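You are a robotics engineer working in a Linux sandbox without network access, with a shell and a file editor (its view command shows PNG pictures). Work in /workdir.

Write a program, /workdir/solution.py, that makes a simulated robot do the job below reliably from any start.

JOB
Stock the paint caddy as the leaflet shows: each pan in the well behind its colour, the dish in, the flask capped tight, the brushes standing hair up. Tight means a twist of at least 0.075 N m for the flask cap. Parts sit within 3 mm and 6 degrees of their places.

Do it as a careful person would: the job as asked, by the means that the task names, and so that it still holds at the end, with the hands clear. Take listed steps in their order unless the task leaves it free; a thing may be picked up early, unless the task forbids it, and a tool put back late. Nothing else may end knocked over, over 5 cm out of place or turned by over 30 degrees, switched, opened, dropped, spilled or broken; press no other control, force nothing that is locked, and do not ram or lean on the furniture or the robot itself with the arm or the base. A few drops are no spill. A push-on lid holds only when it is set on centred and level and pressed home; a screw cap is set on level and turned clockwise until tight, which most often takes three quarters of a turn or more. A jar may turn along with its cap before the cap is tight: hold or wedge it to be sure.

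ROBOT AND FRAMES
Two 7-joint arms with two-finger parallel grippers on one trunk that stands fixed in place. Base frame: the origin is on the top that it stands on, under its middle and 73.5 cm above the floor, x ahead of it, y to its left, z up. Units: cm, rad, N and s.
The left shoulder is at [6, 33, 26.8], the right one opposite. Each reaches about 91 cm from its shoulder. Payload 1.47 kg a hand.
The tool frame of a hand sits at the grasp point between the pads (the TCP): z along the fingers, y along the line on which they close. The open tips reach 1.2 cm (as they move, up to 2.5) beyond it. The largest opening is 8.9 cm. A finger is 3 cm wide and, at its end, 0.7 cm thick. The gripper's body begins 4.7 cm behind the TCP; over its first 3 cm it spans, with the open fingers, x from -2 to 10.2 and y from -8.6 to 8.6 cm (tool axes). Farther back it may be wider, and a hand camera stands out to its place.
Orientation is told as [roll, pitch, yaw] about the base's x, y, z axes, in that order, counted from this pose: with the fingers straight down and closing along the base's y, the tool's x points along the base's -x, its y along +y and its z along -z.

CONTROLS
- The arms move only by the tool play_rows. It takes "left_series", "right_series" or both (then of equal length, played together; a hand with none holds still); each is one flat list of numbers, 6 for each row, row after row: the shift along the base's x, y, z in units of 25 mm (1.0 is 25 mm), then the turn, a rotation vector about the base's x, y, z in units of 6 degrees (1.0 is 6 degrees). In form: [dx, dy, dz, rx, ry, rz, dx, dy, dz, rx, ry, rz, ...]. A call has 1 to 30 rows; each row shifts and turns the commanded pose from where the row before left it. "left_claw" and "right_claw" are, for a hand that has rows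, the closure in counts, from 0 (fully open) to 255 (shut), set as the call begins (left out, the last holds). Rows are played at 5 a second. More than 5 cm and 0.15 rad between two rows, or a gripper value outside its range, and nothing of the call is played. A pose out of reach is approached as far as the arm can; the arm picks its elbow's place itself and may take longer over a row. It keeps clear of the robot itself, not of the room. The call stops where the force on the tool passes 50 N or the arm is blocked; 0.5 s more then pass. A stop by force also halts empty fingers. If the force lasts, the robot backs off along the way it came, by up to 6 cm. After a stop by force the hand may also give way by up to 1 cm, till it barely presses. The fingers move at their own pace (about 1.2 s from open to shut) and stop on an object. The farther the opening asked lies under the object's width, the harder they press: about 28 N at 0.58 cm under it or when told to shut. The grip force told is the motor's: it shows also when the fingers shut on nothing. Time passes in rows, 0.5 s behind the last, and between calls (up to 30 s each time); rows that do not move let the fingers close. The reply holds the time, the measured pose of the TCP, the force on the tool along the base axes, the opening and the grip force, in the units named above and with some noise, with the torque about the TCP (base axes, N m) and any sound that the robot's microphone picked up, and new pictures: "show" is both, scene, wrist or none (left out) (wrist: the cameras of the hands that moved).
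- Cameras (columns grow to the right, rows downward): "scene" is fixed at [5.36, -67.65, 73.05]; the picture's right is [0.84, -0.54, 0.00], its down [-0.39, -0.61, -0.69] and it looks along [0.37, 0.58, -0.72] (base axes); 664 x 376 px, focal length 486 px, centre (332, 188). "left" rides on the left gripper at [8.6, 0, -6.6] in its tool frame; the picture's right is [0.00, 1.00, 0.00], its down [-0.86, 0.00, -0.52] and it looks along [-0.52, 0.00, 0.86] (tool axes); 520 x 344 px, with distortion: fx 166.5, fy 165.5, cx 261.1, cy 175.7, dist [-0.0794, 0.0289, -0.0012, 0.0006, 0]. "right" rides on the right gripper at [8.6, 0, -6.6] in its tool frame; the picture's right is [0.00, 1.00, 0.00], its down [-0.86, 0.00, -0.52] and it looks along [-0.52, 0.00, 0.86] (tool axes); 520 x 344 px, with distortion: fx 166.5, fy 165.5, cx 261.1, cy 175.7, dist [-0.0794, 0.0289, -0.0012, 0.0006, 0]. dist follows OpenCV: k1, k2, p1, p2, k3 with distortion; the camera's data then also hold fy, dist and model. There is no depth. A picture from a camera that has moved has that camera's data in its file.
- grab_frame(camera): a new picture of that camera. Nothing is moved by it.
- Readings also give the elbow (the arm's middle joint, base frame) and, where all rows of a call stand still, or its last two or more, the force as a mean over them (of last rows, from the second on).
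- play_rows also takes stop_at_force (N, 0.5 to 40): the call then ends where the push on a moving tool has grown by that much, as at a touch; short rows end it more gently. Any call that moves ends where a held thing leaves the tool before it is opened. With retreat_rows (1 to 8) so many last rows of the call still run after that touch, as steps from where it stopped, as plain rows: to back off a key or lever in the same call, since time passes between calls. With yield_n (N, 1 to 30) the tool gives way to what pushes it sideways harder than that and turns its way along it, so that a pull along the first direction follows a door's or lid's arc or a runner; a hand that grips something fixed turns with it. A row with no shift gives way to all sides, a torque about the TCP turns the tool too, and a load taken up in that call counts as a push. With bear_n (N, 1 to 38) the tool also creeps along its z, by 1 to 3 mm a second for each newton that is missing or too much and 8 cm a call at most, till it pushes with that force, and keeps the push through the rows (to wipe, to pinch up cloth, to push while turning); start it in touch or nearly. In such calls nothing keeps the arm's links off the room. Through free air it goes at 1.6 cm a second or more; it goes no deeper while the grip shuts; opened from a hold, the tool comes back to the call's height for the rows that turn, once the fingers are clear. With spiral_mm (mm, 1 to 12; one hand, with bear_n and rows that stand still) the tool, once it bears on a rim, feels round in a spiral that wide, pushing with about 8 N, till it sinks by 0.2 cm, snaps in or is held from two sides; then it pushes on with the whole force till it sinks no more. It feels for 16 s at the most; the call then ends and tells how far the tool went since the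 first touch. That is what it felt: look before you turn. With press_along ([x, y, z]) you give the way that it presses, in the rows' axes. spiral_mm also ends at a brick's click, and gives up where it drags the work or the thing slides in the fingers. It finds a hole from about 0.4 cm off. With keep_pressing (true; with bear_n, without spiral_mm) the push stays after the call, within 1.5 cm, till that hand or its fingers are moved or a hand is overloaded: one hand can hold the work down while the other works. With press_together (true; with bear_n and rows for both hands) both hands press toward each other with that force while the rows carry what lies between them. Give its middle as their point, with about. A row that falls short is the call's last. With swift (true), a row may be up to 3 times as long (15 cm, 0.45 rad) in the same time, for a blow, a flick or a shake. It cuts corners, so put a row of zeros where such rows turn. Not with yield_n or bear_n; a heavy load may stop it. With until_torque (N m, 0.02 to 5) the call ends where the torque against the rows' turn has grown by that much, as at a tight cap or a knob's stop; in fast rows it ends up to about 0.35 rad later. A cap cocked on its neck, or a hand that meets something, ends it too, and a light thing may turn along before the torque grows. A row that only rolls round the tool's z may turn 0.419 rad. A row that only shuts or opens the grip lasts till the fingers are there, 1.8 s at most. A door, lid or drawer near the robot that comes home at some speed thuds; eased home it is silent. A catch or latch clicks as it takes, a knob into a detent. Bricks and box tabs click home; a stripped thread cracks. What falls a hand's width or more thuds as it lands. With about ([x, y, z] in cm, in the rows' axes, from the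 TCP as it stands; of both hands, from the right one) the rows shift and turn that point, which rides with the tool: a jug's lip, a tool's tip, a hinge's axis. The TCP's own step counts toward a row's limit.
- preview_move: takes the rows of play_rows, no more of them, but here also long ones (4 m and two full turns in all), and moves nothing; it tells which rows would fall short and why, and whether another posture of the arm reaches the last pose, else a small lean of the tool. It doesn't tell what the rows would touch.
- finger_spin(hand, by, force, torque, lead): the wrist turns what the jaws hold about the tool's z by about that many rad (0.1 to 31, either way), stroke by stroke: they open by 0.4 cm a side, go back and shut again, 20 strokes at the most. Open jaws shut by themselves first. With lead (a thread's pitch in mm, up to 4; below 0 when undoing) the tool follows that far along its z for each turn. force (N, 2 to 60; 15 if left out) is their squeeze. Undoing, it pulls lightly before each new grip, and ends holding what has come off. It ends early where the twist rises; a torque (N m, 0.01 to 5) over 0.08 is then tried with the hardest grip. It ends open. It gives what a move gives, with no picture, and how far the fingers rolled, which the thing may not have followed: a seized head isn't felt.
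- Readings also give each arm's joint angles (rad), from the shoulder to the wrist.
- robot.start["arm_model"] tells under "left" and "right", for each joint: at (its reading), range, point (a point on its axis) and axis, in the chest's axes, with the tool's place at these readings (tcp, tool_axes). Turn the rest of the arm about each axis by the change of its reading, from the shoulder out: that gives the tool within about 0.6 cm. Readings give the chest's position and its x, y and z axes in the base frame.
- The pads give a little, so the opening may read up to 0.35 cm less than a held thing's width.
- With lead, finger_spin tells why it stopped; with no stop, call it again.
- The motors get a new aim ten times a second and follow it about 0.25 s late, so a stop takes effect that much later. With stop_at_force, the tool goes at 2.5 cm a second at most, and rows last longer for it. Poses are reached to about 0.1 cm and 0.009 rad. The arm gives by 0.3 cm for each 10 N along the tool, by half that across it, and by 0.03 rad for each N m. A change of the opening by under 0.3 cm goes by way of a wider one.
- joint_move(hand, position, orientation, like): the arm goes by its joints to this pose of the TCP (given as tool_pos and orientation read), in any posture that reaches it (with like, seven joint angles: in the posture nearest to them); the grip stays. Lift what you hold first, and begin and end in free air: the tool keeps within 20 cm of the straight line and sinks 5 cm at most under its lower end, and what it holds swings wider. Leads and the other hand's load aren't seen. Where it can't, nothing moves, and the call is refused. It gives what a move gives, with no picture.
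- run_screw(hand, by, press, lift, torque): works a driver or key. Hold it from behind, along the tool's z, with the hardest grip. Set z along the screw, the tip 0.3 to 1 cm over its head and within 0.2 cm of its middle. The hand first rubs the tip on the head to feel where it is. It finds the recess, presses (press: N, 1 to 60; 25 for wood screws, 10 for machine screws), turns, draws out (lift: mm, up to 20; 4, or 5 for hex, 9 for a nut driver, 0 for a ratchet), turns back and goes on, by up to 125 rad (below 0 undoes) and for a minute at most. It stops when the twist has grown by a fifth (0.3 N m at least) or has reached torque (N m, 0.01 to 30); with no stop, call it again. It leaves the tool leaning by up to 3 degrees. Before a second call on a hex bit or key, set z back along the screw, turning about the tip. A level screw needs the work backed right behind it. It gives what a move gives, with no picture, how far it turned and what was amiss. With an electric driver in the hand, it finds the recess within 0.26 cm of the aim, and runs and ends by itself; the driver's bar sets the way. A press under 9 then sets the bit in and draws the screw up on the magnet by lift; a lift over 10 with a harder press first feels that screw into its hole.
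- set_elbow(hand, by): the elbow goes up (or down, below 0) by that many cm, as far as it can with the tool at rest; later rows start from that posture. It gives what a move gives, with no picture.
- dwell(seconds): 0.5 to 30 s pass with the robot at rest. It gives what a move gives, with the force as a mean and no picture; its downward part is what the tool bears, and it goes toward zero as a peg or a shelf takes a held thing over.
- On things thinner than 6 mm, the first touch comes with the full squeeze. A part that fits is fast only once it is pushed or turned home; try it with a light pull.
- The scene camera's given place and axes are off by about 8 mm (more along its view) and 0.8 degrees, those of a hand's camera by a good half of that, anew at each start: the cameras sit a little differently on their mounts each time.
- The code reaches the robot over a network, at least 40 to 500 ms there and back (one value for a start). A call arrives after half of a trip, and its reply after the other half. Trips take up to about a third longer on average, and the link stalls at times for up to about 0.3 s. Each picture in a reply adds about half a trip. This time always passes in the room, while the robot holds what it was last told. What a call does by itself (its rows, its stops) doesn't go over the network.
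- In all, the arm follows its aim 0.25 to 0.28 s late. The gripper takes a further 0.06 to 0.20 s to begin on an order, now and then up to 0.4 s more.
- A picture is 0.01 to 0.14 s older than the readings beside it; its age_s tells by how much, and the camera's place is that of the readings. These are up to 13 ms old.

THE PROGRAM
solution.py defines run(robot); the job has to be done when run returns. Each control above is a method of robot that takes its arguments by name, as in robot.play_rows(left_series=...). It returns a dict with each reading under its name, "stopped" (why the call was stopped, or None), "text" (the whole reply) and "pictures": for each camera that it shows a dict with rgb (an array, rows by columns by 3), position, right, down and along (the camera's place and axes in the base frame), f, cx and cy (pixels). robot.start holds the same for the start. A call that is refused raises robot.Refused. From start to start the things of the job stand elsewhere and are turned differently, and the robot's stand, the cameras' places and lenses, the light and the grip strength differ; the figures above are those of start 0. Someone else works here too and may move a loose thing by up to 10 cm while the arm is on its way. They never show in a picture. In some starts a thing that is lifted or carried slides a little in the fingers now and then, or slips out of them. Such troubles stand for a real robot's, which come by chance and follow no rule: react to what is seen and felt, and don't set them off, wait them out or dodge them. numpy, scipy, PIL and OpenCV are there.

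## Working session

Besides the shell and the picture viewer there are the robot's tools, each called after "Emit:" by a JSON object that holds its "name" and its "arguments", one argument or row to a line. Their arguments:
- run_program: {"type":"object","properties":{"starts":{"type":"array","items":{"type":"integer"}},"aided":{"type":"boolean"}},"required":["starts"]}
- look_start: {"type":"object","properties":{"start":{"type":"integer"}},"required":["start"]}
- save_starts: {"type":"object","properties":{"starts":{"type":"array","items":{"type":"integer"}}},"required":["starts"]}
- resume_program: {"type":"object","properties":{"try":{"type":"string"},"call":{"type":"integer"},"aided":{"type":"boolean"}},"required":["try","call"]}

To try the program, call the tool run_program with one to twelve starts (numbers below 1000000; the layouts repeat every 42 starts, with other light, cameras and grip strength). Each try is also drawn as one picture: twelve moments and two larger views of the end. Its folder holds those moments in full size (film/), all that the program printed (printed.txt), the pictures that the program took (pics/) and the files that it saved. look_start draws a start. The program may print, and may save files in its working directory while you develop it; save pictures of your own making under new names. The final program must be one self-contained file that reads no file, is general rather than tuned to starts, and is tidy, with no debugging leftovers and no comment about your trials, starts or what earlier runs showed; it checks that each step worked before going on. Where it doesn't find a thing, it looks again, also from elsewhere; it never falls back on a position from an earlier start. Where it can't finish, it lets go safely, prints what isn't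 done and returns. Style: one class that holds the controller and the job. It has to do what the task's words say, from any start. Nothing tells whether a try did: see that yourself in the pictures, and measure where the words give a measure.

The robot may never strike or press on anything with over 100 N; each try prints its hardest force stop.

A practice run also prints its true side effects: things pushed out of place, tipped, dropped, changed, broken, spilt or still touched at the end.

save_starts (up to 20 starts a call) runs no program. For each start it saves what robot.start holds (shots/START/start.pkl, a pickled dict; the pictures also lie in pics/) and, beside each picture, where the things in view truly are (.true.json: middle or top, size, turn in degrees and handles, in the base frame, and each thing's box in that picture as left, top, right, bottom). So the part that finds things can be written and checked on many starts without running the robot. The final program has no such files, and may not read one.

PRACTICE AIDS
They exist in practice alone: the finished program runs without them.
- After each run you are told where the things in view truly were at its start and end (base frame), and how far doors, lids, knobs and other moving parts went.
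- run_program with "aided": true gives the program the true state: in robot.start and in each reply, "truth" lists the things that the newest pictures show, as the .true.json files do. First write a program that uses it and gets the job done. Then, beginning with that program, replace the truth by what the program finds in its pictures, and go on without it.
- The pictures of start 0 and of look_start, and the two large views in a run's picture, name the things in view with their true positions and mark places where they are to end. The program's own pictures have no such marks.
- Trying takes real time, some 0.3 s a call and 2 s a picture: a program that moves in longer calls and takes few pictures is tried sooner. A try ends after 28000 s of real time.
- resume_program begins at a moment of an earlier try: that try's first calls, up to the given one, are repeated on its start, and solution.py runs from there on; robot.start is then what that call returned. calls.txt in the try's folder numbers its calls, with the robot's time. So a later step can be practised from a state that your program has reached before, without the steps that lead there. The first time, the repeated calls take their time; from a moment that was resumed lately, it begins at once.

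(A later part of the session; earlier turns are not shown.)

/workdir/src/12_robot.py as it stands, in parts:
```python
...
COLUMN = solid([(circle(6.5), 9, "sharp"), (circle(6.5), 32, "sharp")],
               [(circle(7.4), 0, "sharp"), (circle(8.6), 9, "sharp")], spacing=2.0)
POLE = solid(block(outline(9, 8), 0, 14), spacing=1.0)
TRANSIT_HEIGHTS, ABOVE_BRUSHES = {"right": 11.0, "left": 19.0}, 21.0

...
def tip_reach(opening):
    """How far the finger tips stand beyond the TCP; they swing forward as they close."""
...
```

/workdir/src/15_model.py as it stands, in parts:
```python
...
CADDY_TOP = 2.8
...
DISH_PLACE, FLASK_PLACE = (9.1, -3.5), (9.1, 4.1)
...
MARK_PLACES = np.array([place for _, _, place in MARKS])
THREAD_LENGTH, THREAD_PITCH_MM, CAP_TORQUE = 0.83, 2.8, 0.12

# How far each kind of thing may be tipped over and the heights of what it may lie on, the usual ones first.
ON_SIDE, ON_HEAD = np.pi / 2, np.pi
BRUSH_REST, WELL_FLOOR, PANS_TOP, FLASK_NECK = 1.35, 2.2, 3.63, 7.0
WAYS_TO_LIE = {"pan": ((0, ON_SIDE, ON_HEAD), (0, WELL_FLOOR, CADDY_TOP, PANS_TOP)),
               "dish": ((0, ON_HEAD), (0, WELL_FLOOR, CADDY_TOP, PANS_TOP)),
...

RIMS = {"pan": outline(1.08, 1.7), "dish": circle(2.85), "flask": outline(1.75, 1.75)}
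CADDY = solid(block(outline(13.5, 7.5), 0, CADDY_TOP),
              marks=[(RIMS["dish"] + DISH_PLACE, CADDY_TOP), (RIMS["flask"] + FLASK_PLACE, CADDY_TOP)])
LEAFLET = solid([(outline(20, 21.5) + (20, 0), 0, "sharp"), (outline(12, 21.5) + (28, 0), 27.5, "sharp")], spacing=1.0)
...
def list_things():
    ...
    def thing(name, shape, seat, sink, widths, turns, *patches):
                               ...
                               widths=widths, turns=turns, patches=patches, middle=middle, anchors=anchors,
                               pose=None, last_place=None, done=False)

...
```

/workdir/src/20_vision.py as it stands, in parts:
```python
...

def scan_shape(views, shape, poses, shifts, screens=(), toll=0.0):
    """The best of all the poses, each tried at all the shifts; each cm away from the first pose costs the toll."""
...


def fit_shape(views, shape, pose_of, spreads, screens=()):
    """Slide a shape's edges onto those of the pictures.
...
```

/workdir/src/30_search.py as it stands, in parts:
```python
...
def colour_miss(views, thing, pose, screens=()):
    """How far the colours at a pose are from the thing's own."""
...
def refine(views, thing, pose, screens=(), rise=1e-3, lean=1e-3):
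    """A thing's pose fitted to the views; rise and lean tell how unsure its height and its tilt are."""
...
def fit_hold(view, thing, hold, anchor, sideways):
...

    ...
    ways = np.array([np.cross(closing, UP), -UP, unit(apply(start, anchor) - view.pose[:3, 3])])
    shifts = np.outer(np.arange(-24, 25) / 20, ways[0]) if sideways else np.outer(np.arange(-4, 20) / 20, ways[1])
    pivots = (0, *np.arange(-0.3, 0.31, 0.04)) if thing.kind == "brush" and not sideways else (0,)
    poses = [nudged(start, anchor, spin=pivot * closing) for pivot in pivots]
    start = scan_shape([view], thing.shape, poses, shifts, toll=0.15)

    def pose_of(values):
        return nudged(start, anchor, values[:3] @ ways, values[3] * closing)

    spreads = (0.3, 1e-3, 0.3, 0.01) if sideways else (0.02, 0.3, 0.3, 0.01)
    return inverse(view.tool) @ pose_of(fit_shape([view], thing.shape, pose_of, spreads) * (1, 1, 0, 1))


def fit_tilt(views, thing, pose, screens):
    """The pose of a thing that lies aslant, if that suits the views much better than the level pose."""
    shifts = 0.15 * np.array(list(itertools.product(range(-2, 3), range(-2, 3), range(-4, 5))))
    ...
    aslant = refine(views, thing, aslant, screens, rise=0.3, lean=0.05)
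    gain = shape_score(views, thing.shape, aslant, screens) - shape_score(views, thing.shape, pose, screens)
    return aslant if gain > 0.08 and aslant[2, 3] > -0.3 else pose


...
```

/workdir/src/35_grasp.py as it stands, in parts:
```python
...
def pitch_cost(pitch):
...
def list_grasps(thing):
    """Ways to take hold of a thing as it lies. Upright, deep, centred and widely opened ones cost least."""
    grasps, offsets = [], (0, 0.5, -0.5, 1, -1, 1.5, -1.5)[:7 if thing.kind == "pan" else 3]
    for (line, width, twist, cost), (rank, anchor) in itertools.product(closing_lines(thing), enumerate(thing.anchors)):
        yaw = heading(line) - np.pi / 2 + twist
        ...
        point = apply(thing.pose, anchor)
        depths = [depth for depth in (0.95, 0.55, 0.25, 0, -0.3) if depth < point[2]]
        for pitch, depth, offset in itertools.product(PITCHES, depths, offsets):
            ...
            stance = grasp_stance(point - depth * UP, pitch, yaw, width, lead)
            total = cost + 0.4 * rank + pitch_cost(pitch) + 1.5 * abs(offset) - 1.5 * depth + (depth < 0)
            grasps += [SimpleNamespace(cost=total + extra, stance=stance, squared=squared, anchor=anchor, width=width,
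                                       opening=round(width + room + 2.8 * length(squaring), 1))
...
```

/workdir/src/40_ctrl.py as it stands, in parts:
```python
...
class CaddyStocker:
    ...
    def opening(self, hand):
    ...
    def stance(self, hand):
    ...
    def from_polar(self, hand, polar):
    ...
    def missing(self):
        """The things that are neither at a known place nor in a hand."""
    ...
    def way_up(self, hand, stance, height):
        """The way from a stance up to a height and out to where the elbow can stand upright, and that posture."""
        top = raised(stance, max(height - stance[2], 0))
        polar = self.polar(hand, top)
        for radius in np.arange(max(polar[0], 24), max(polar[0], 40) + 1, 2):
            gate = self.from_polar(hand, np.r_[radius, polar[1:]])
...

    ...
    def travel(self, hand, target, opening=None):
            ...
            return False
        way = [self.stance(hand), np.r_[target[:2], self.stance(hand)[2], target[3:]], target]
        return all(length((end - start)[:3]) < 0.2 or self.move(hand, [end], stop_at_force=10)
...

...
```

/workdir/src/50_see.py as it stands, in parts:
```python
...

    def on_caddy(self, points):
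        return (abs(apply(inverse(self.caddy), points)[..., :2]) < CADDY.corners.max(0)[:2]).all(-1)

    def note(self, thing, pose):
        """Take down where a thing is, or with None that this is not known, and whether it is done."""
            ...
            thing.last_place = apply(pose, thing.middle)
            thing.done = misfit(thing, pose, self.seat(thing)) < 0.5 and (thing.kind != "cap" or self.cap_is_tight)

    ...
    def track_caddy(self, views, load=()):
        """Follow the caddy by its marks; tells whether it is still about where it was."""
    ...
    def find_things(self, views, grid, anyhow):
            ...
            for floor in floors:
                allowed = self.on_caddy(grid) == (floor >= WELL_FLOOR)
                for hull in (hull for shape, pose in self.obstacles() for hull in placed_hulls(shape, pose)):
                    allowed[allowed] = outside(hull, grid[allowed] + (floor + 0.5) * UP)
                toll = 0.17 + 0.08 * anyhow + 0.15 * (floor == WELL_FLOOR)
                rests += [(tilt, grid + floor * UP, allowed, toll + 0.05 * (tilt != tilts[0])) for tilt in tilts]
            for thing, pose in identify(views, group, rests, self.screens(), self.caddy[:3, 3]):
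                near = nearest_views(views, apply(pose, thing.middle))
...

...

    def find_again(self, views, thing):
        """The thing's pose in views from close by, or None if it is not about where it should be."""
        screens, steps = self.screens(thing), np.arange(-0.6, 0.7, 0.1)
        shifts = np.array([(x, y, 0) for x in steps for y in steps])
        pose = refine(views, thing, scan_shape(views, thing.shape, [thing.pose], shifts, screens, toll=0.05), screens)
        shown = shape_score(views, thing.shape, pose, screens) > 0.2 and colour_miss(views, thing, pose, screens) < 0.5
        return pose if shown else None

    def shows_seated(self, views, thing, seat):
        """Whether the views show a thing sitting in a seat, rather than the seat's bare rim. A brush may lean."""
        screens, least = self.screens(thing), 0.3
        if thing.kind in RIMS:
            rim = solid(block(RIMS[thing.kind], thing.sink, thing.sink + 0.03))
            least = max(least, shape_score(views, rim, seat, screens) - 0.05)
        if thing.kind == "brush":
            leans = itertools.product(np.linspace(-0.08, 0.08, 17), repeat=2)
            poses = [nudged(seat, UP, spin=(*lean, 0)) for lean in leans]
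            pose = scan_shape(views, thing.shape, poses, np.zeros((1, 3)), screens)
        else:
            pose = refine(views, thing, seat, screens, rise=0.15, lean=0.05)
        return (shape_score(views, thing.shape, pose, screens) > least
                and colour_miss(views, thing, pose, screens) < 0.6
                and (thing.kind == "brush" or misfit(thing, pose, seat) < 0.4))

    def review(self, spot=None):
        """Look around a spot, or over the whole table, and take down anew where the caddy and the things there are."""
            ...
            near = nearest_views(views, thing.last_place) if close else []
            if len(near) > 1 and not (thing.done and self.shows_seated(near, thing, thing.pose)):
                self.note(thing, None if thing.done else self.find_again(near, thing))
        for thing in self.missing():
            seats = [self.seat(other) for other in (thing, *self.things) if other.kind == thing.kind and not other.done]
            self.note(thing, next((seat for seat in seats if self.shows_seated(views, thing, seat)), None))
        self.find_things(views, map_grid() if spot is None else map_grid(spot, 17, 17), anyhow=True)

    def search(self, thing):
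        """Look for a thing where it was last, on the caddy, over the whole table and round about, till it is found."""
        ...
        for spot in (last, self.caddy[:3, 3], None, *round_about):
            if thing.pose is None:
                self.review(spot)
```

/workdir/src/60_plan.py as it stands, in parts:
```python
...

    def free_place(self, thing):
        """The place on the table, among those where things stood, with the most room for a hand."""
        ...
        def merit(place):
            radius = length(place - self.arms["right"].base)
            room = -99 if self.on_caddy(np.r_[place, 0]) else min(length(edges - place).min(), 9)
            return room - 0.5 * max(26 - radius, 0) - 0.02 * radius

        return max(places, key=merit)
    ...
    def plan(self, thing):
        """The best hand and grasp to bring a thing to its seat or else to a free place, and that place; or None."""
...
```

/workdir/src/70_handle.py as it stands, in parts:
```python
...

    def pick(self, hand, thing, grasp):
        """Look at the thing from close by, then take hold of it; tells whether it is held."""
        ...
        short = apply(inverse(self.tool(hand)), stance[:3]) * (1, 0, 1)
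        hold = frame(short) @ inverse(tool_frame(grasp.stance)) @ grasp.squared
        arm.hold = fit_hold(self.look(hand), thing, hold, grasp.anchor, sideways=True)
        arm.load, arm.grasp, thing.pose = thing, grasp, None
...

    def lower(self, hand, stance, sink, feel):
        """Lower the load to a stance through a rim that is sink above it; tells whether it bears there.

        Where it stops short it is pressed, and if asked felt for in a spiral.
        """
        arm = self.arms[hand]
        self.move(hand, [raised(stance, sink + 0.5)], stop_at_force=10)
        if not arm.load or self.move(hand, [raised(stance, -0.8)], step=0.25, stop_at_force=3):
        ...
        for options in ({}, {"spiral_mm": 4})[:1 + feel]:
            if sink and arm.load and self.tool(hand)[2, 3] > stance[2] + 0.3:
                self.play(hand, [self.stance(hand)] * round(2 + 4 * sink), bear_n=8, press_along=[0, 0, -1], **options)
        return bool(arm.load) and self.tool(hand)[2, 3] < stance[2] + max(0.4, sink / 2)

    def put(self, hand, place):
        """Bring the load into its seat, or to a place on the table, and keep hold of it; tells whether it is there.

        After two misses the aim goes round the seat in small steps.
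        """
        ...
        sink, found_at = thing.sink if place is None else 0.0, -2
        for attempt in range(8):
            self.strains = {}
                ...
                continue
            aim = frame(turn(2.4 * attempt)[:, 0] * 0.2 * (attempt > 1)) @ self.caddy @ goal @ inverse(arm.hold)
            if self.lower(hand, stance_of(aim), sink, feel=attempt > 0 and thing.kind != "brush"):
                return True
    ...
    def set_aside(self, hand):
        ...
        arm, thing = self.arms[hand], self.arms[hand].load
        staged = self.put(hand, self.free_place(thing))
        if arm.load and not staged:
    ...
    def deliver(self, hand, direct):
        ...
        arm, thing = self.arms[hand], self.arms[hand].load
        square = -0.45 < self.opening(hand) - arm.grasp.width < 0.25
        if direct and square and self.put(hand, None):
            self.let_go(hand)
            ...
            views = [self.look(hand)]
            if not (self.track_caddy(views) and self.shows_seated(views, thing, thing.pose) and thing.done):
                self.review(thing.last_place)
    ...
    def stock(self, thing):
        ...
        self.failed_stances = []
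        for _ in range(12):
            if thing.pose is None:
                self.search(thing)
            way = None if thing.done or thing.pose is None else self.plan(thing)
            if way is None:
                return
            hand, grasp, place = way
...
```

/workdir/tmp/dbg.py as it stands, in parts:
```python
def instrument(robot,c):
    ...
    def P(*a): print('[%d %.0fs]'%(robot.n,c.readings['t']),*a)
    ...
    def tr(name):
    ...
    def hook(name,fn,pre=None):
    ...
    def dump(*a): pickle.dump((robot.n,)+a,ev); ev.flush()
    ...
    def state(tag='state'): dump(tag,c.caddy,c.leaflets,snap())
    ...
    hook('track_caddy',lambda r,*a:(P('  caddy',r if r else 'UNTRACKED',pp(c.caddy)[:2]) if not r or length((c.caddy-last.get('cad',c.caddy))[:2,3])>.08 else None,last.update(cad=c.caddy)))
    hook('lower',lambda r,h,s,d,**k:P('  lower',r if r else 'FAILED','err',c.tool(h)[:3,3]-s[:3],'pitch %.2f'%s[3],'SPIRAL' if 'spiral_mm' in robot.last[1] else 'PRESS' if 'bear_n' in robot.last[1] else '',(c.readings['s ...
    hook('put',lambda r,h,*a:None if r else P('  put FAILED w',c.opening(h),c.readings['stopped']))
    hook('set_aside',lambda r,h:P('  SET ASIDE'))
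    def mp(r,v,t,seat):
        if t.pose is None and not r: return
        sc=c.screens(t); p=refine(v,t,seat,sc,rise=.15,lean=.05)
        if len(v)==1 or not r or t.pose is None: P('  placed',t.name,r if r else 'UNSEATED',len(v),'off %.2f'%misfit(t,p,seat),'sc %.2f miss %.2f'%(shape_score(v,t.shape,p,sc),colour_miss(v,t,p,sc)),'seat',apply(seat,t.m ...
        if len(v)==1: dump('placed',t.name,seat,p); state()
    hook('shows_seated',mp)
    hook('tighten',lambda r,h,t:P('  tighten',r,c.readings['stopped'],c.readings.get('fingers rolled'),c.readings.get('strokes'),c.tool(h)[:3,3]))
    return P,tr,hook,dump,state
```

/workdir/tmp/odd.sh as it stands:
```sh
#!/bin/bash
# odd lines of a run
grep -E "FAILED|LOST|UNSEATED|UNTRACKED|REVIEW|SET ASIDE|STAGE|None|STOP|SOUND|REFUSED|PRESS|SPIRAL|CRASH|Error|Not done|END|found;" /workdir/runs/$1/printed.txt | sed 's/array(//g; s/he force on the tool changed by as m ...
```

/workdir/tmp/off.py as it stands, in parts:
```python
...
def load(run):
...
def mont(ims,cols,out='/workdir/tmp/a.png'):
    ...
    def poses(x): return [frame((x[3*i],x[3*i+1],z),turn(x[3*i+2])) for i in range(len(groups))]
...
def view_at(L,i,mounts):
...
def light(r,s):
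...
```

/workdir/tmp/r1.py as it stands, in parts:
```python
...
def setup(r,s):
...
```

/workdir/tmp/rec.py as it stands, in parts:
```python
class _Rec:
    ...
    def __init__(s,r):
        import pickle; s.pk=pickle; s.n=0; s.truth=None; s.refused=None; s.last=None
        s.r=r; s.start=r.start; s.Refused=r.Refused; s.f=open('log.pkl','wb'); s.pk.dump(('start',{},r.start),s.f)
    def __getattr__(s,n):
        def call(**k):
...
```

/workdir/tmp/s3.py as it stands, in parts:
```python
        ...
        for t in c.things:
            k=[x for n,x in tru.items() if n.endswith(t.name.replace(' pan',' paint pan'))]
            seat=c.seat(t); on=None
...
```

View /workdir/tmp/a.png

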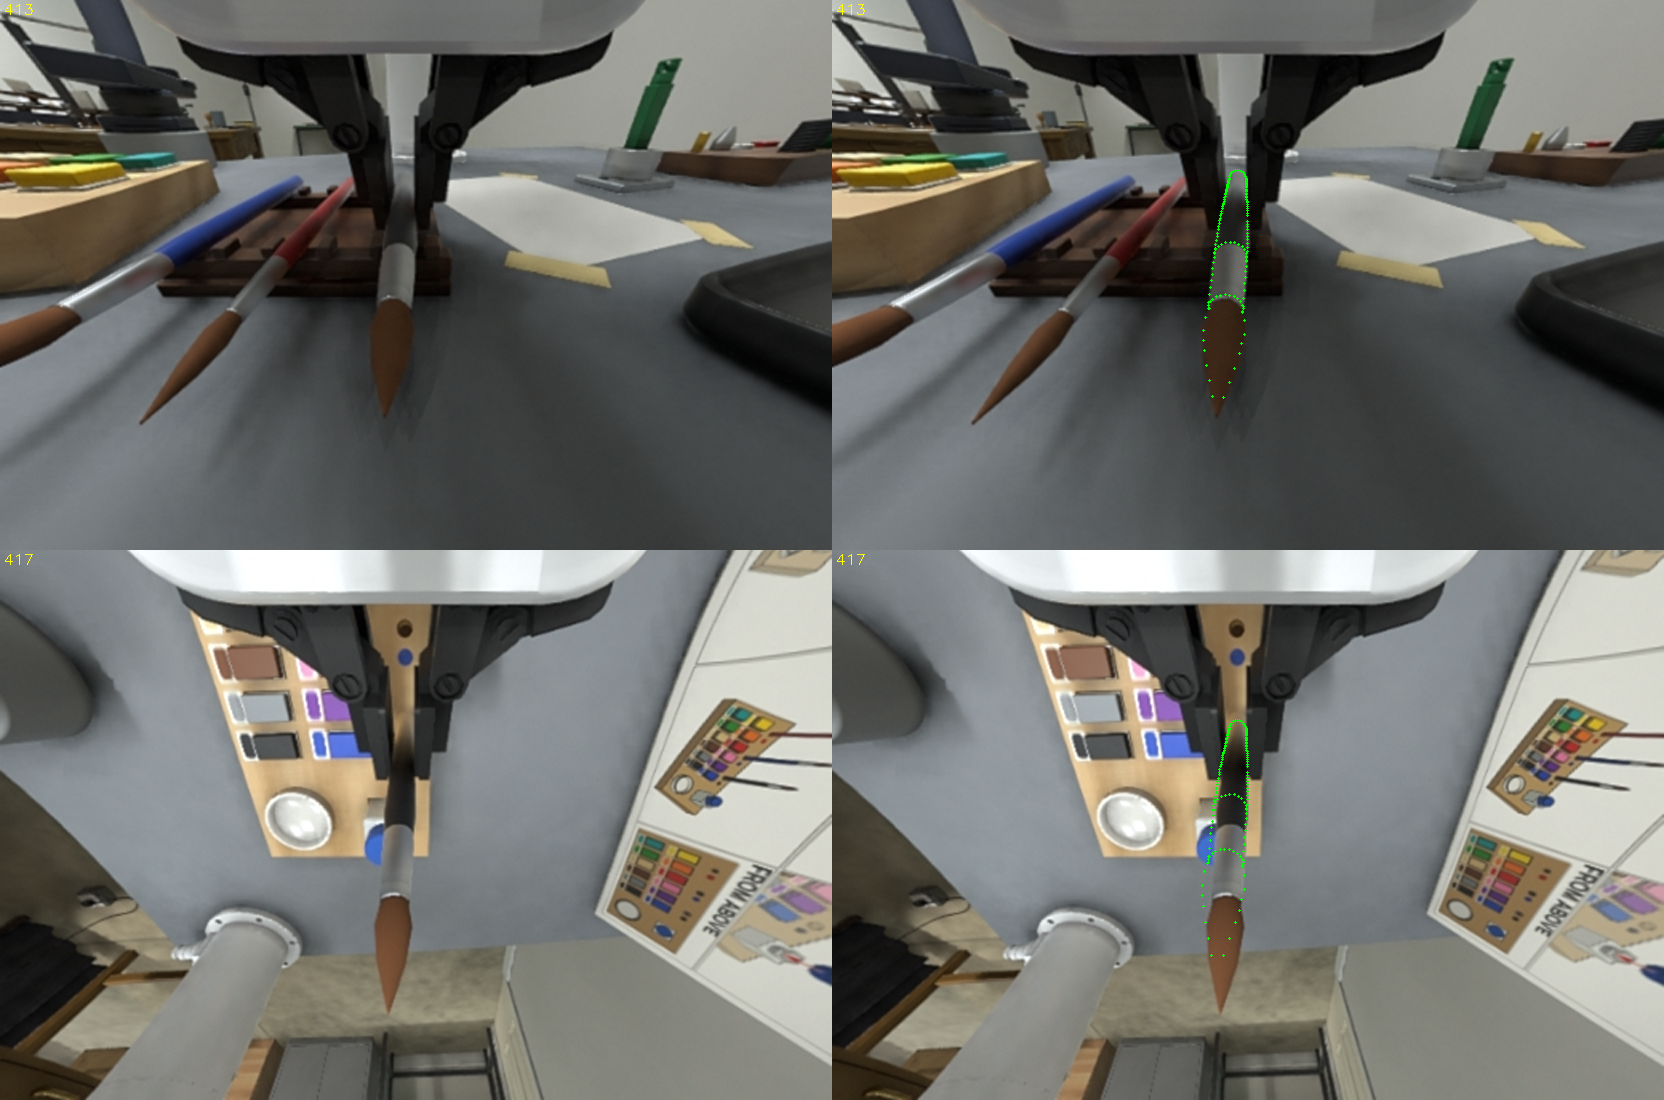

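```bash
cd /workdir/tmp;  python3 - <<'EOF'
from v import *
ims=[]
for r,ns in (('018',(413,417,459)),('016',(595,599))):
  L,E,m,G=light(r,57); T={t.name:t for t in list_things()}; t=T['black brush']; base=None
  for e in E:
    if e[1]=='hold' and e[0] in ns:
        v=view_at(L,e[0],m)
        if base is None: base=e[4]
        st=v.tool@base; cl=v.tool[:3,1]; ax=st[:3,2]; side=np.cross(cl,ax); anchor=UP*6.5
        g=np.arange(-2,2.01,.08); sh=np.array([a*ax+b*side for a in g for b in g]); res=[]
        for pv in np.arange(-.5,.51,.02):
            p=scan_shape([v],t.shape,[nudged(st,anchor,spin=pv*cl)],sh); d=apply(p,anchor)-apply(st,anchor)
            res.append((round(shape_score([v],t.shape,p),2),round(float(pv),2),round(float(d@ax),2),round(float(d@side),2),p))
        res.sort(key=lambda x:-x[0]); print(r,e[0],[x[:4] for x in res[:6]],'side in tool',side@v.tool[:3,:3],'ax',ax@v.tool[:3,:3])
        ims.append(full(v,1.6,[(t.shape,res[0][4])])[100:,250:580])
mont(ims,5)
EOF
```

```text
018 413 [(0.56, -0.02, 0.16, 0.16), (0.56, 0.0, 0.24, 0.08), (0.55, -0.04, 0.16, 0.24), (0.53, -0.06, 0.08, 0.32), (0.53, 0.02, 0.24, -0.08), (0.51, -0.08, -0.0, 0.4)] side in tool [-0.479  0.    -0.878] ax [ 0.878 -0.    -0.479]
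018 417 [(0.53, -0.14, 0.16, -0.32), (0.52, -0.12, 0.32, -0.32), (0.51, -0.1, 0.32, -0.4), (0.51, -0.08, 0.24, -0.56), (0.5, -0.18, 0.16, -0.08), (0.5, -0.16, 0.16, -0.24)] side in tool [-0.479 -0.    -0.878] ax [ 0.878 -0.    -0.479]
018 459 [(0.56, -0.34, 0.16, -0.32), (0.56, -0.32, 0.32, -0.24), (0.54, -0.36, 0.24, -0.16), (0.52, -0.38, 0.24, -0.08), (0.52, -0.3, 0.24, -0.4), (0.51, -0.4, 0.32, 0.08)] side in tool [-0.479  0.    -0.878] ax [ 0.878 -0.    -0.479]
016 595 [(0.57, -0.04, 0.08, 0.24), (0.57, -0.02, 0.16, 0.16), (0.57, 0.0, 0.24, 0.08), (0.53, -0.06, -0.08, 0.24), (0.53, 0.02, 0.4, 0.08), (0.5, -0.08, -0.16, 0.32)] side in tool [-0.485  0.    -0.875] ax [ 0.875  0.    -0.485]
016 599 [(0.54, -0.12, 0.08, -0.48), (0.54, -0.1, 0.16, -0.48), (0.53, -0.14, 0.0, -0.4), (0.52, -0.16, 0.0, -0.32), (0.51, -0.18, 0.0, -0.16), (0.5, -0.2, 0.0, -0.08)] side in tool [-0.485 -0.    -0.875] ax [ 0.875  0.    -0.485]
```

View /workdir/tmp/a.png

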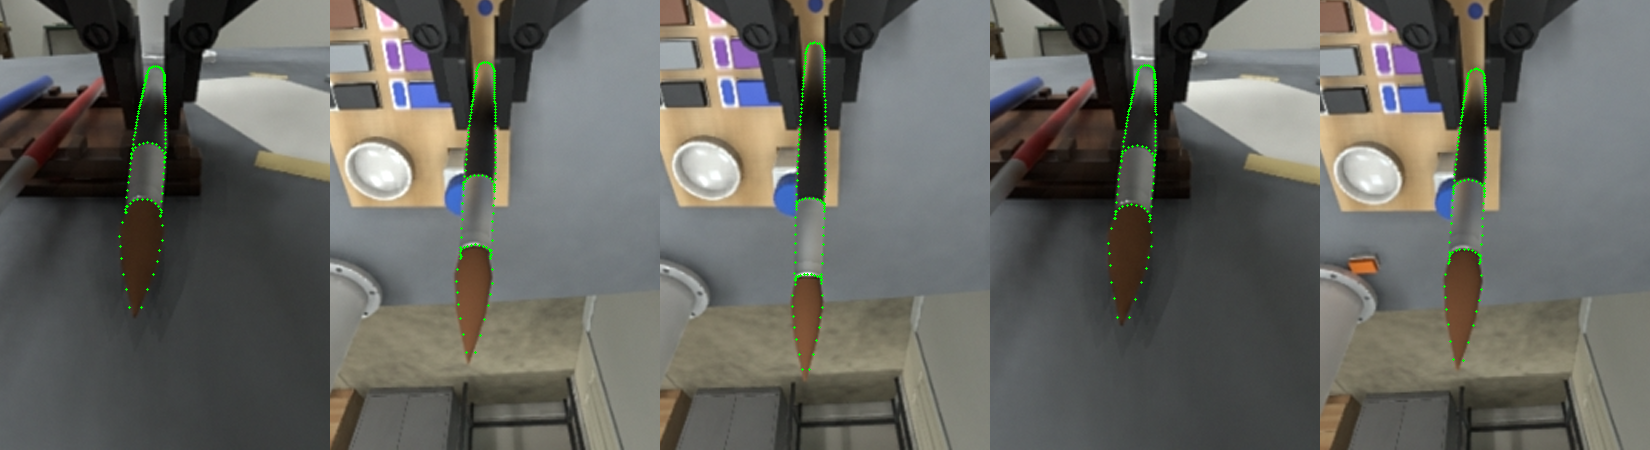

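```bash
cd /workdir; python3 - <<'EOF'
import re,glob
n=0; scs={}
for f in sorted(glob.glob('runs/01[68]*/printed.txt')):
    name=None; a=None
    for l in open(f):
        if 'PLAN' in l: name=l.split('PLAN ')[1].split(' (')[0]; first=True
        m=re.search(r'\[(\d+) .*hold (\w) \[(.*?)\] (\S+) deg sc (\S+)(.*)',l)
        if m and int(m[1])<600:
            d=[float(x) for x in m[3].split()]; t=re.search(r', (\d+)\)$',m[6].strip()); tilt=int(t[1]) if t else -1
            if m[2]=='A': a=m[5]; continue
            n+=1; scs.setdefault(name.split()[-1],[]).append(float(m[5]))
            if first and (abs(d[1])>.17 or (tilt>2 and tilt<80) or float(m[5])<.31): print(f.split('/')[1],name,'A sc',a,l.strip().replace('array','')[:130])
            first=False
import numpy as np
print(n,{k:np.percentile(v,[0,5,25,50,100]).round(2) for k,v in scs.items()})
EOF
```

```text
016_start47 cap A sc 0.38 [431 962s]   hold B [-0.  0.] -0.1 deg sc 0.26
016_start57 purple pan A sc 0.49 [104 177s]   hold B [ 0.   -0.18] 0.1 deg sc 0.48 ('true-est', ([-0.1 , -0.09,  0.22]), 0)
016_start57 flask A sc 0.40 [482 895s]   hold B [-0.   -0.57] -0.5 deg sc 0.37 ('true-est', ([-0.23, -0.  ,  0.18]), 1)
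016_start57 black brush A sc 0.52 [599 1160s]   hold B [0.01 0.05] -0.1 deg sc 0.27
016_start67 black pan A sc 0.51 [302 625s]   hold B [ 0.  -0.3] 0.0 deg sc 0.45 ('true-est', ([0.01, 0.01, 0.07]), 0)
016_start67 grey pan A sc 0.51 [322 667s]   hold B [ 0.   -0.18] -0.0 deg sc 0.43 ('true-est', ([-0.01,  0.  ,  0.09]), 4)
016_start67 teal pan A sc 0.53 [393 768s]   hold B [ 0.   -0.09] -0.0 deg sc 0.47 ('true-est', ([ 0.07, -0.03,  0.04]), 3)
018_start47 cap A sc 0.37 [426 978s]   hold B [-0.    0.01] -0.1 deg sc 0.30
018_start50 pink pan A sc 0.48 [117 198s]   hold B [-0.   -0.12] 0.1 deg sc 0.38 ('true-est', ([-0.  , -0.02,  0.02]), 4)
018_start54 black pan A sc 0.34 [211 382s]   hold B [ 0.   -0.21] 0.2 deg sc 0.43 ('true-est', ([ 0.05,  0.04, -0.01]), 2)
018_start54 dish A sc 0.48 [334 623s]   hold B [-0.    0.01] -0.0 deg sc 0.29 ('true-est', ([-0.05,  0.04,  0.14]), 0)
018_start54 flask A sc 0.34 [360 677s]   hold B [ 0.   -0.32] 0.2 deg sc 0.37 ('true-est', ([ 0.01, -0.03, -0.07]), 1)
018_start57 orange pan A sc 0.23 [172 312s]   hold B [-0.    0.04] 0.0 deg sc 0.34 ('true-est', ([-0.53, -0.24, -0.5 ]), 27)
018_start57 grey pan A sc 0.41 [247 438s]   hold B [ 0.   -0.03] 0.0 deg sc 0.40 ('true-est', ([-0.01, -0.06,  0.02]), 3)
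018_start57 black brush A sc 0.52 [417 797s]   hold B [0.01 0.13] -0.1 deg sc 0.26
018_start63 orange pan A sc 0.24 [160 274s]   hold B [-0.    0.01] 0.0 deg sc 0.24 ('true-est', ([ 0.15, -0.03,  0.03]), 0)
018_start63 orange pan A sc 0.24 [173 290s]   hold B [-0.    0.03] 0.0 deg sc 0.18 ('true-est', ([ 0.36, -0.01,  0.01]), 0)
018_start63 orange pan A sc 0.24 [187 307s]   hold B [-0.    0.03] -0.0 deg sc 0.21 ('true-est', ([ 0.17,  0.03, -0.04]), 1)
018_start63 grey pan A sc 0.20 [255 416s]   hold B [-0.    0.02] -0.1 deg sc 0.30 ('true-est', ([ 0.25, -0.04, -0.05]), 0)
018_start74 orange pan A sc 0.33 [480 930s]   hold B [-0.   -0.77] -0.0 deg sc 0.54 ('true-est', ([-0.29,  0.04,  0.18]), 0)
227 {'pan': array([0.18, 0.35, 0.42, 0.45, 0.57]), 'dish': array([0.29, 0.29, 0.36, 0.44, 0.53]), 'flask': array([0.37, 0.37, 0.38, 0.42, 0.46]), 'cap': array([0.26, 0.28, 0.33, 0.36, 0.38]), 'brush': array([0.25, 0.25, 0.32, 0.44, 0.53])}
```

```bash
cd /workdir/tmp; cat > s4.py <<'EOF'
import pickle,glob,numpy as np
rows=[r for f in glob.glob('s3_*.pkl') for r in pickle.load(open(f,'rb'))]
for w in (.2,.3,.4):
 for kind in ('pan','dish','flask'):
  print(w,kind,*[(tag,np.percentile([r['sc0']-w*r['miss'] for r in rows if r['kind']==kind and f(r)],q).round(2)) for tag,f,q in (('4v true',lambda r:r['nv']>1 and r['on'],[0,2,10]),('4v empty',lambda r:r['nv']>1 and r['on']==False,[90,98,100]),('own true',lambda r:r['own'] and r['on'],[0,2,10]))])
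EOF
python3 s4.py
cat > s7.py <<'EOF'
"aslant test"
from r1 import *
def aslant(views,t,seat,scr):
    st=np.arange(-.15,.16,.075); sh=np.array([(x,y,0) for x in st for y in st])
    level=shape_score(views,t.shape,scan_shape(views,t.shape,[seat],sh,scr),scr); poses=[]
    for yaw in np.arange(8)*np.pi/4:
        d=turn(yaw)[:,0]; reach=(t.shape.corners@d).max()
        poses.append(seat@nudged(frame(),-reach*d,.2*d,np.cross(d,UP)*np.arcsin(min(t.sink/2/reach,.5))))
    p=scan_shape(views,t.shape,poses,sh,scr)
    return round(shape_score(views,t.shape,p,scr)-level,2)
for a in sys.argv[1:]:
    r,s=a.split('_'); c,L,E,m,G,e=setup(r,s); T={t.name:t for t in c.things}; cnt=0; n1=0; out=[]
    for i,ev in enumerate(E):
        end=next((x for x in E[i+1:] if x[1]=='state'),None)
        if end is None: break
        c.caddy=end[2]
        if ev[1]=='before' and ev[5] is not None and c.on_caddy(np.array(ev[5])):
            cnt+=1
            if cnt>1 and not (s=='74' and 490<ev[0]<700): continue
            idx=[g for g in G if ev[0]<g<=end[0]][:4]
        elif ev[1]=='placed' and ev[0]<520: idx=[ev[0]]
        else: continue
        vs=[view_at(L,g,m) for g in idx]; tru={t['name']:t for v in vs for t in v.truth or []}; st={}
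        for t in c.things:
            k=[x for n,x in tru.items() if n.endswith(t.name.replace(' pan',' paint pan'))]
            seat=c.seat(t); st[t.name]=k[0]['tilt'] if k and length(np.array(k[0]['centre'])-apply(seat,t.middle))<.8 else None
            t.pose=seat if st[t.name] is not None or end[4][t.name][1] else None; t.last_place=apply(seat,t.middle)
        for t in c.things:
            if t.kind not in ('pan','dish') or st[t.name] is None or (len(vs)==1 and t.name!=ev[2]): continue
            out.append((len(vs),st[t.name]>3,aslant(nearest_views(vs,t.last_place),t,c.seat(t),c.screens(t)),t.name[:5],ev[0]))
    for k in (1,4): print(s,k,'level',sorted([o[2:] for o in out if o[0]==k and not o[1]])[-4:],'ASLANT',[o[2:] for o in out if o[0]==k and o[1]],flush=True)
EOF
(python3 s7.py 018_47 018_50 018_54 > o1.txt &) ; python3 s7.py 018_57 018_63 018_74; sleep 5; cat o1.txt
```

```text
0.2 pan ('4v true', array([0.25, 0.32, 0.36])) ('4v empty', array([0.13, 0.17, 0.17])) ('own true', array([0.35, 0.38, 0.41]))
0.2 dish ('4v true', array([0.45, 0.45, 0.48])) ('4v empty', array([0.02, 0.03, 0.03])) ('own true', array([0.4 , 0.4 , 0.41]))
0.2 flask ('4v true', array([0.3, 0.3, 0.3])) ('4v empty', array([-0.03, -0.02, -0.02])) ('own true', array([0.26, 0.27, 0.29]))
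0.3 pan ('4v true', array([0.2 , 0.31, 0.35])) ('4v empty', array([0.06, 0.1 , 0.11])) ('own true', array([0.31, 0.35, 0.39]))
0.3 dish ('4v true', array([0.44, 0.45, 0.47])) ('4v empty', array([-0.02, -0.02, -0.02])) ('own true', array([0.38, 0.38, 0.39]))
0.3 flask ('4v true', array([0.28, 0.28, 0.28])) ('4v empty', array([-0.06, -0.06, -0.06])) ('own true', array([0.22, 0.22, 0.24]))
0.4 pan ('4v true', array([0.16, 0.31, 0.33])) ('4v empty', array([-0.02,  0.08,  0.09])) ('own true', array([0.28, 0.32, 0.36]))
0.4 dish ('4v true', array([0.44, 0.44, 0.47])) ('4v empty', array([-0.07, -0.07, -0.07])) ('own true', array([0.37, 0.37, 0.38]))
0.4 flask ('4v true', array([0.25, 0.25, 0.27])) ('4v empty', array([-0.09, -0.09, -0.09])) ('own true', array([0.18, 0.18, 0.19]))
57 1 level [(0.01, 'brown', 270), (0.01, 'purpl', 116), (0.02, 'red p', 159), (0.03, 'green', 305)] ASLANT []
57 4 level [(0.01, 'teal ', 535), (0.02, 'grey ', 535), (0.02, 'pink ', 535), (0.02, 'yello', 535)] ASLANT []
63 1 level [(0.04, 'beige', 319), (0.04, 'brown', 300), (0.04, 'orang', 208), (0.04, 'red p', 144)] ASLANT [(0.09, 'dish', 373)]
63 4 level [(-0.01, 'green', 467), (-0.0, 'orang', 467), (-0.0, 'teal ', 467), (0.02, 'pink ', 467)] ASLANT []
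74 1 level [(-0.07, 'blue ', 89), (-0.02, 'red p', 143), (0.01, 'purpl', 107), (0.03, 'yello', 509)] ASLANT [(0.14, 'orang', 491)]
74 4 level [(-0.04, 'orang', 169), (-0.04, 'purpl', 169), (-0.03, 'pink ', 169), (-0.03, 'red p', 169)] ASLANT []
47 1 level [(-0.03, 'green', 350), (-0.02, 'teal ', 369), (0.03, 'red p', 207), (0.05, 'brown', 311)] ASLANT [(0.07, 'dish', 388)]
47 4 level [] ASLANT []
50 1 level [(0.01, 'green', 283), (0.02, 'purpl', 104), (0.03, 'brown', 248), (0.03, 'red p', 140)] ASLANT []
50 4 level [(-0.03, 'purpl', 338), (-0.02, 'red p', 338), (-0.01, 'blue ', 338), (0.02, 'pink ', 338)] ASLANT []
54 1 level [(-0.03, 'orang', 175), (0.02, 'red p', 150), (0.03, 'yello', 198), (0.04, 'brown', 265)] ASLANT []
54 4 level [(0.01, 'pink ', 444), (0.01, 'red p', 444), (0.01, 'teal ', 444), (0.01, 'yello', 444)] ASLANT []
```

```bash
cd /workdir; cp -r src tmp/src_v4; python3 - <<'EOF'
import re
def sub(f,a,b,cnt=1):
    s=open(f).read(); assert s.count(a)>=1,(f,a); open(f,'w').write(s.replace(a,b) if cnt==0 else s.replace(a,b,cnt))
sub('src/12_robot.py','[(circle(7.4), 0, "sharp")','[(circle(6.6), 0, "sharp")')
sub('src/12_robot.py','TRANSIT_HEIGHTS, ABOVE_BRUSHES = {"right": 11.0, "left": 19.0}, 21.0',
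 'TRANSIT_HEIGHTS, ABOVE_BRUSHES, BESIDE_COLUMN = {"right": 11.0, "left": 19.0}, 21.0, 13.0')
# model
sub('src/15_model.py','BRUSH_REST, WELL_FLOOR, PANS_TOP, FLASK_NECK = 1.35, 2.2, 3.63, 7.0','BRUSH_REST, WELL_FLOOR, PANS_TOP, FLASK_NECK = 1.35, 2.2, 3.63, 7.0')
sub('src/15_model.py','(0, WELL_FLOOR, CADDY_TOP, PANS_TOP)','(0, CADDY_TOP, PANS_TOP)',0)
sub('src/15_model.py','''RIMS = {"pan": outline(1.08, 1.7), "dish": circle(2.85), "flask": outline(1.75, 1.75)}
CADDY = solid(block(outline(13.5, 7.5), 0, CADDY_TOP),
              marks=[(RIMS["dish"] + DISH_PLACE, CADDY_TOP), (RIMS["flask"] + FLASK_PLACE, CADDY_TOP)])''',
'''CADDY = solid(block(outline(13.5, 7.5), 0, CADDY_TOP),
              marks=[(circle(2.85) + DISH_PLACE, CADDY_TOP), (outline(1.75, 1.75) + FLASK_PLACE, CADDY_TOP)])''')
sub('src/15_model.py','pose=None, last_place=None, done=False)','pose=None, last_place=None, done=False, patience=PATIENCE)')
sub('src/15_model.py','THREAD_LENGTH, THREAD_PITCH_MM, CAP_TORQUE = 0.83, 2.8, 0.12\n','''THREAD_LENGTH, THREAD_PITCH_MM, CAP_TORQUE = 0.83, 2.8, 0.12
# How many grasps and searches are spent on one thing, and how long the whole job may take.
PATIENCE, TIME_LIMIT = 12, 3000.0
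''')
# search
sub('src/30_search.py','''    shifts = np.outer(np.arange(-24, 25) / 20, ways[0]) if sideways else np.outer(np.arange(-4, 20) / 20, ways[1])
    pivots = (0, *np.arange(-0.3, 0.31, 0.04)) if thing.kind == "brush" and not sideways else (0,)
    poses = [nudged(start, anchor, spin=pivot * closing) for pivot in pivots]
    start = scan_shape([view], thing.shape, poses, shifts, toll=0.15)

    def pose_of(values):
        return nudged(start, anchor, values[:3] @ ways, values[3] * closing)

    spreads = (0.3, 1e-3, 0.3, 0.01) if sideways else (0.02, 0.3, 0.3, 0.01)
    return inverse(view.tool) @ pose_of(fit_shape([view], thing.shape, pose_of, spreads) * (1, 1, 0, 1))
''','''    shifts = np.outer(np.arange(-24, 25) / 20, ways[0]) if sideways else np.outer(np.arange(-4, 20) / 20, ways[1])
    start = scan_shape([view], thing.shape, [start], shifts, toll=0.15)

    def pose_of(values):
        return nudged(start, anchor, values[:3] @ ways, values[3] * closing)

    spreads = (0.3, 1e-3, 0.3, 0.01) if sideways else (0.02, 0.3, 0.3, 0.01)
    pose = pose_of(fit_shape([view], thing.shape, pose_of, spreads) * (1, 1, 0, 1))
    if thing.kind == "brush":
        poses = [nudged(view.tool @ hold, anchor, spin=pivot * closing) for pivot in (0, *np.arange(-20, 21) / 50)]
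        slipped = scan_shape([view], thing.shape, poses, shift_grid(0.9, 0.075)[:, :2] @ ways[:2], toll=0.03)
        pose = slipped if score_gain([view], thing.shape, slipped, pose) > 0.12 else pose
    return inverse(view.tool) @ pose
''')
sub('src/30_search.py','''    gain = shape_score(views, thing.shape, aslant, screens) - shape_score(views, thing.shape, pose, screens)
    return aslant if gain > 0.08 and aslant[2, 3] > -0.3 else pose
''','''    return aslant if score_gain(views, thing.shape, aslant, pose, screens) > 0.08 and aslant[2, 3] > -0.3 else pose


def fit_perch(views, thing, seat, screens):
    """The pose of a thing that is caught on its seat's rim, if that suits the views better than the seat."""
    perches = [seat @ frame(thing.sink * UP, turn(yaw)) for yaw in (-0.15, 0.15)]
    for yaw in np.arange(8) * np.pi / 4:
        side = turn(yaw)[:, 0]
        reach = (thing.shape.corners @ side).max()
        perches.append(seat @ nudged(frame(), -reach * side, 0.2 * side, np.cross(side, UP) * thing.sink / 2 / reach))
    perch, level = (scan_shape(views, thing.shape, poses, shift_grid(0.15, 0.075), screens)
                    for poses in (perches, [seat]))
    return perch if score_gain(views, thing.shape, perch, level, screens) > 0.06 else seat
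''')
sub('src/20_vision.py','''def scan_shape(''','''def score_gain(views, shape, pose, other_pose, screens=()):
    return shape_score(views, shape, pose, screens) - shape_score(views, shape, other_pose, screens)


def shift_grid(reach, step):
    """Level shifts of up to reach each way."""
    steps = np.arange(-round(reach / step), round(reach / step) + 1) * step
    return np.array([(x, y, 0) for x in steps for y in steps])


def scan_shape(''')
# grasps
sub('src/35_grasp.py','''    grasps, offsets = [], (0, 0.5, -0.5, 1, -1, 1.5, -1.5)[:7 if thing.kind == "pan" else 3]
''','''    grasps, offsets = [], (0, 0.5, -0.5, 1, -1, 1.3, -1.3)[:7 if thing.kind == "pan" else 3]
    top = apply(thing.pose, thing.shape.corners)[:, 2].max()
''')
sub('src/35_grasp.py','(0.95, 0.55, 0.25, 0, -0.3)','(0.95, 0.62, 0.25, 0, -0.3)')
sub('src/35_grasp.py','''            total = cost + 0.4 * rank + pitch_cost(pitch) + 1.5 * abs(offset) - 1.5 * depth + (depth < 0)
''','''            bite = tip_reach(width) - apply(inverse(tool_frame(stance)), (*point[:2], top))[2]
            total = cost + 0.4 * rank + pitch_cost(pitch) + 1.5 * abs(offset) - 1.5 * depth + 10 * max(0.5 - bite, 0)
''')
sub('src/35_grasp.py','Upright, deep, centred and widely opened ones cost least.','Upright, deep, centred and widely opened ones cost least.')
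# ctrl
sub('src/40_ctrl.py','''        top = raised(stance, max(height - stance[2], 0))
        polar = self.polar(hand, top)
        for radius''','''        polar = np.maximum(self.polar(hand, stance), (BESIDE_COLUMN, -np.inf, height, -np.inf, -np.inf))
        top = self.from_polar(hand, polar)
        for radius''')
sub('src/40_ctrl.py','way = [self.stance(hand), np.r_[target[:2], self.stance(hand)[2], target[3:]], target]',
    'way = [self.stance(hand), np.r_[arriving[0][:2], self.stance(hand)[2], target[3:]], target]')
# see
sub('src/50_see.py','self.seat(thing)) < 0.5 and','self.seat(thing)) < 0.2 and')
sub('src/50_see.py','''                allowed = self.on_caddy(grid) == (floor >= WELL_FLOOR)''','''                allowed = self.on_caddy(grid) == (floor >= CADDY_TOP)''')
sub('src/50_see.py','''                toll = 0.17 + 0.08 * anyhow + 0.15 * (floor == WELL_FLOOR)
                rests += [(tilt, grid + floor * UP, allowed, toll + 0.05 * (tilt != tilts[0])) for tilt in tilts]
''','''                rests += [(tilt, grid + floor * UP, allowed, 0.17 + 0.08 * anyhow + 0.05 * (tilt != tilts[0]))
                          for tilt in tilts]
''')
s=open('src/50_see.py').read(); a=s.index('    def find_again'); b=s.index('    def review')
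s=s[:a]+'''    def find_again(self, views, thing):
        """The thing's pose in views from close by, or None if it is not about where it should be."""
        screens, yaws = self.screens(thing), (0, *np.arange(-4, 5) / 10) if thing.turns < 12 else (0,)
        poses = [nudged(thing.pose, thing.middle, spin=yaw * UP) for yaw in yaws]
        pose = refine(views, thing, scan_shape(views, thing.shape, poses, shift_grid(0.6, 0.1), screens, 0.05), screens)
        shown = shape_score(views, thing.shape, pose, screens) > 0.2 and colour_miss(views, thing, pose, screens) < 0.5
        return pose if shown else None

    def find_in_seat(self, views, thing, seat):
        """The seat if the views show the thing in it, its pose if it is caught on the rim there, or else None.

        A brush may lean in its hole, and the clear flask has but faint edges.
        """
        screens, pose = self.screens(thing), seat
        if thing.kind == "brush":
            poses = [nudged(seat, UP, spin=lean) for lean in shift_grid(0.08, 0.01)]
            pose = scan_shape(views, thing.shape, poses, np.zeros((1, 3)), screens)
        merit = shape_score(views, thing.shape, pose, screens) - 0.3 * colour_miss(views, thing, pose, screens)
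        if merit < {"flask": 0.0, "brush": 0.22}.get(thing.kind, 0.14) + 0.06 * (not thing.done):
            return None
        return fit_perch(views, thing, seat, screens) if thing.kind in ("pan", "dish") else seat

'''+s[b:]
s=s.replace('''            if len(near) > 1 and not (thing.done and self.shows_seated(near, thing, thing.pose)):
                self.note(thing, None if thing.done else self.find_again(near, thing))
        for thing in self.missing():
            seats = [self.seat(other) for other in (thing, *self.things) if other.kind == thing.kind and not other.done]
            self.note(thing, next((seat for seat in seats if self.shows_seated(views, thing, seat)), None))
''','''            if len(near) > 1 and self.on_caddy(thing.last_place):
                self.note(thing, self.find_in_seat(near, thing, thing.pose) if thing.done else None)
            elif len(near) > 1:
                self.note(thing, self.find_again(near, thing))
        for thing in self.missing():
            for seat in (self.seat(other) for other in (thing, *self.things) if other.shape is thing.shape):
                near = nearest_views(views, apply(seat, thing.middle))
                if thing.pose is None and len(near) > 1 and self.is_vacant(seat):
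                    self.note(thing, self.find_in_seat(near, thing, seat))
''')
s=s.replace('''    def on_caddy(self''','''    def is_vacant(self, seat):
        return all(thing.pose is None or length((thing.pose - seat)[:3, 3]) > 1 for thing in self.things)

    def on_caddy(self''')
s=s.replace('''            if thing.pose is None:
                self.review(spot)''','''            if thing.pose is None and self.persist(thing):
                self.review(spot)''')
s=s.replace('''    def search(self''','''    def persist(self, thing):
        """Count one more try at a thing; tells whether there is patience and time left for it."""
        thing.patience -= 1
        return thing.patience >= 0 and self.readings["t"] < self.robot.start["t"] + TIME_LIMIT

    def search(self''')
open('src/50_see.py','w').write(s)
# plan
sub('src/60_plan.py','def free_place(self, thing):','def free_place(self, hand, thing):')
sub('src/60_plan.py','''            radius = length(place - self.arms["right"].base)
            room = -99 if self.on_caddy(np.r_[place, 0]) else min(length(edges - place).min(), 9)
            return room - 0.5 * max(26 - radius, 0) - 0.02 * radius
''','''            radii = {name: length(place - arm.base) for name, arm in self.arms.items()}
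            room = -99 if self.on_caddy(np.r_[place, 0]) else min(length(edges - place).min(), 9)
            return room - 0.5 * max(28 - min(radii.values()), 0) - 0.05 * max(radii[hand], 35)
''')
sub('src/60_plan.py','self.free_place(thing)','self.free_place(handy, thing)')
# handle
f='src/70_handle.py'
sub(f,'''        hold = frame(short) @ inverse(tool_frame(grasp.stance)) @ grasp.squared
''','''        hold = frame(short) @ inverse(tool_frame(grasp.stance)) @ (grasp.squared if self.is_square(hand, grasp) else planned)
''')
sub(f,'''    def pick(self''','''    def is_square(self, hand, grasp):
        """Whether the jaws lie flat on the sides that they were meant to close on."""
        return -0.45 < self.opening(hand) - grasp.width < 0.25

    def pick(self''')
sub(f,'''        square = -0.45 < self.opening(hand) - arm.grasp.width < 0.25
        if direct and square and self.put''','''        if direct and self.is_square(hand, arm.grasp) and self.put''')
sub(f,'''    def lower(self, hand, stance, sink, feel):
        """Lower the load to a stance through a rim that is sink above it; tells whether it bears there.

        Where it stops short it is pressed, and if asked felt for in a spiral.
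        """
        arm = self.arms[hand]
''','''    def lower(self, hand, stance, sink, attempt):
        """Lower the load to a stance through a rim that is sink above it; tells whether it bears there.

        Where it stops short it is pressed. From the second attempt on it is also felt for in a spiral,
        except for a brush, which would pivot in the jaws.
        """
        arm = self.arms[hand]
        feel, highest = attempt > 0 and arm.load.kind != "brush", stance[2] + (sink * (0.3 + 0.04 * attempt) or 0.4)
''')
sub(f,'self.tool(hand)[2, 3] > stance[2] + 0.3:','self.tool(hand)[2, 3] > min(highest, stance[2] + 0.3):')
sub(f,'self.tool(hand)[2, 3] < stance[2] + max(0.4, sink / 2)','self.tool(hand)[2, 3] < highest')
sub(f,'After two misses the aim goes round the seat in small steps.','After two misses the aim goes to and fro along the jaws, the way in which the load is hardest to see.')
sub(f,'for attempt in range(8):','for attempt, probe in enumerate((0, 0, 0.25, -0.25, 0.5, -0.5, 0)):')
sub(f,'''            aim = frame(turn(2.4 * attempt)[:, 0] * 0.2 * (attempt > 1)) @ self.caddy @ goal @ inverse(arm.hold)
            if self.lower(hand, stance_of(aim), sink, feel=attempt > 0 and thing.kind != "brush"):''',
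'''            aim = frame(probe * turn(stance[4])[:, 0]) @ self.caddy @ goal @ inverse(arm.hold)
            if self.lower(hand, stance_of(aim), sink, attempt):''')
sub(f,'self.put(hand, self.free_place(thing))','self.put(hand, self.free_place(hand, thing))')
sub(f,'''            if not (self.track_caddy(views) and self.shows_seated(views, thing, thing.pose) and thing.done):''',
'''            if not (self.track_caddy(views) and thing.done and self.find_in_seat(views, thing, thing.pose) is thing.pose):''')
sub(f,'''        for _ in range(12):
            if thing.pose is None:
                self.search(thing)
            way = None if thing.done or thing.pose is None else self.plan(thing)
            if way is None:
''','''        while not thing.done:
            self.search(thing)
            way = self.plan(thing) if thing.pose is not None and not thing.done and self.persist(thing) else None
            if way is None:
''')
sub('tmp/rec.py',"            s.refused=None\n            try","            s.refused=None\n            if s.n>=850: raise RuntimeError('call cap')\n            try")
s=open('tmp/dbg.py').read(); a=s.index('    def mp('); b=s.index("    hook('tighten'")
s=s[:a]+'''    def mp(r,v,t,seat):
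        if t.pose is None and r is None: return
        sc=c.screens(t)
        if len(v)==1 or r is not seat or t.pose is None: P('  placed',t.name,'True' if r is seat else 'UNSEATED' if r is None else 'PERCHED',len(v),'sc %.2f miss %.2f'%(shape_score(v,t.shape,seat,sc),colour_miss(v,t,seat,sc)),'seat',apply(seat,t.middle),tr(t.name))
        if len(v)==1: dump('placed',t.name,seat,r); state()
    hook('find_in_seat',mp)
'''+s[b:]
s=s.replace("lambda r,h,s,d,**k:","lambda r,h,s,d,a:")
open('tmp/dbg.py','w').write(s)
sub('tmp/odd.sh','UNSEATED|','UNSEATED|PERCHED|')
EOF
./build.sh tmp/rec.py tmp/dbg.py tmp/main.py; grep -n "RIMS\|shows_seated" src/*; cat tmp/p1.py; python3 -c "
import pickle;s=pickle.load(open('shots/0/start.pkl','rb'));print(s['t'])"
```

```text
from off import *
import time
class FR:
    Refused=Exception
def make(s):
    r=FR(); r.start=pickle.load(open(f'/workdir/shots/{s}/start.pkl','rb')); c=CaddyStocker(r); T=truth(s)
    cad=T['paint caddy']; c.caddy=frame((*cad['centre'][:2],0),turn(np.radians(cad['yaw'])))
    c.leaflets=[frame((max(cad['centre'][0]+27,max(v['centre'][0] for v in T.values())+5),cad['centre'][1],0))]
    for t in c.things:
        k=[v for n,v in T.items() if n.endswith(t.name.replace(' pan',' paint pan'))]
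        if not k: continue
        k=k[0]
        if t.kind=='brush': t.pose=frame(k['centre'],turn(np.radians(k['yaw']),np.pi/2))@frame((0,0,-8)); t.k=k
        else: t.pose=frame((*k['centre'][:2],0),turn(np.radians(k['yaw']))); c.bare_places.append(t.pose[:2,3])
    return c
if __name__=='__main__':
    c=make(7)
    for t in c.things: print(t.name,None if t.pose is None else (t.pose[:3,3],t.pose[:3,2]))
    print(list(truth(7)))
0.0
```

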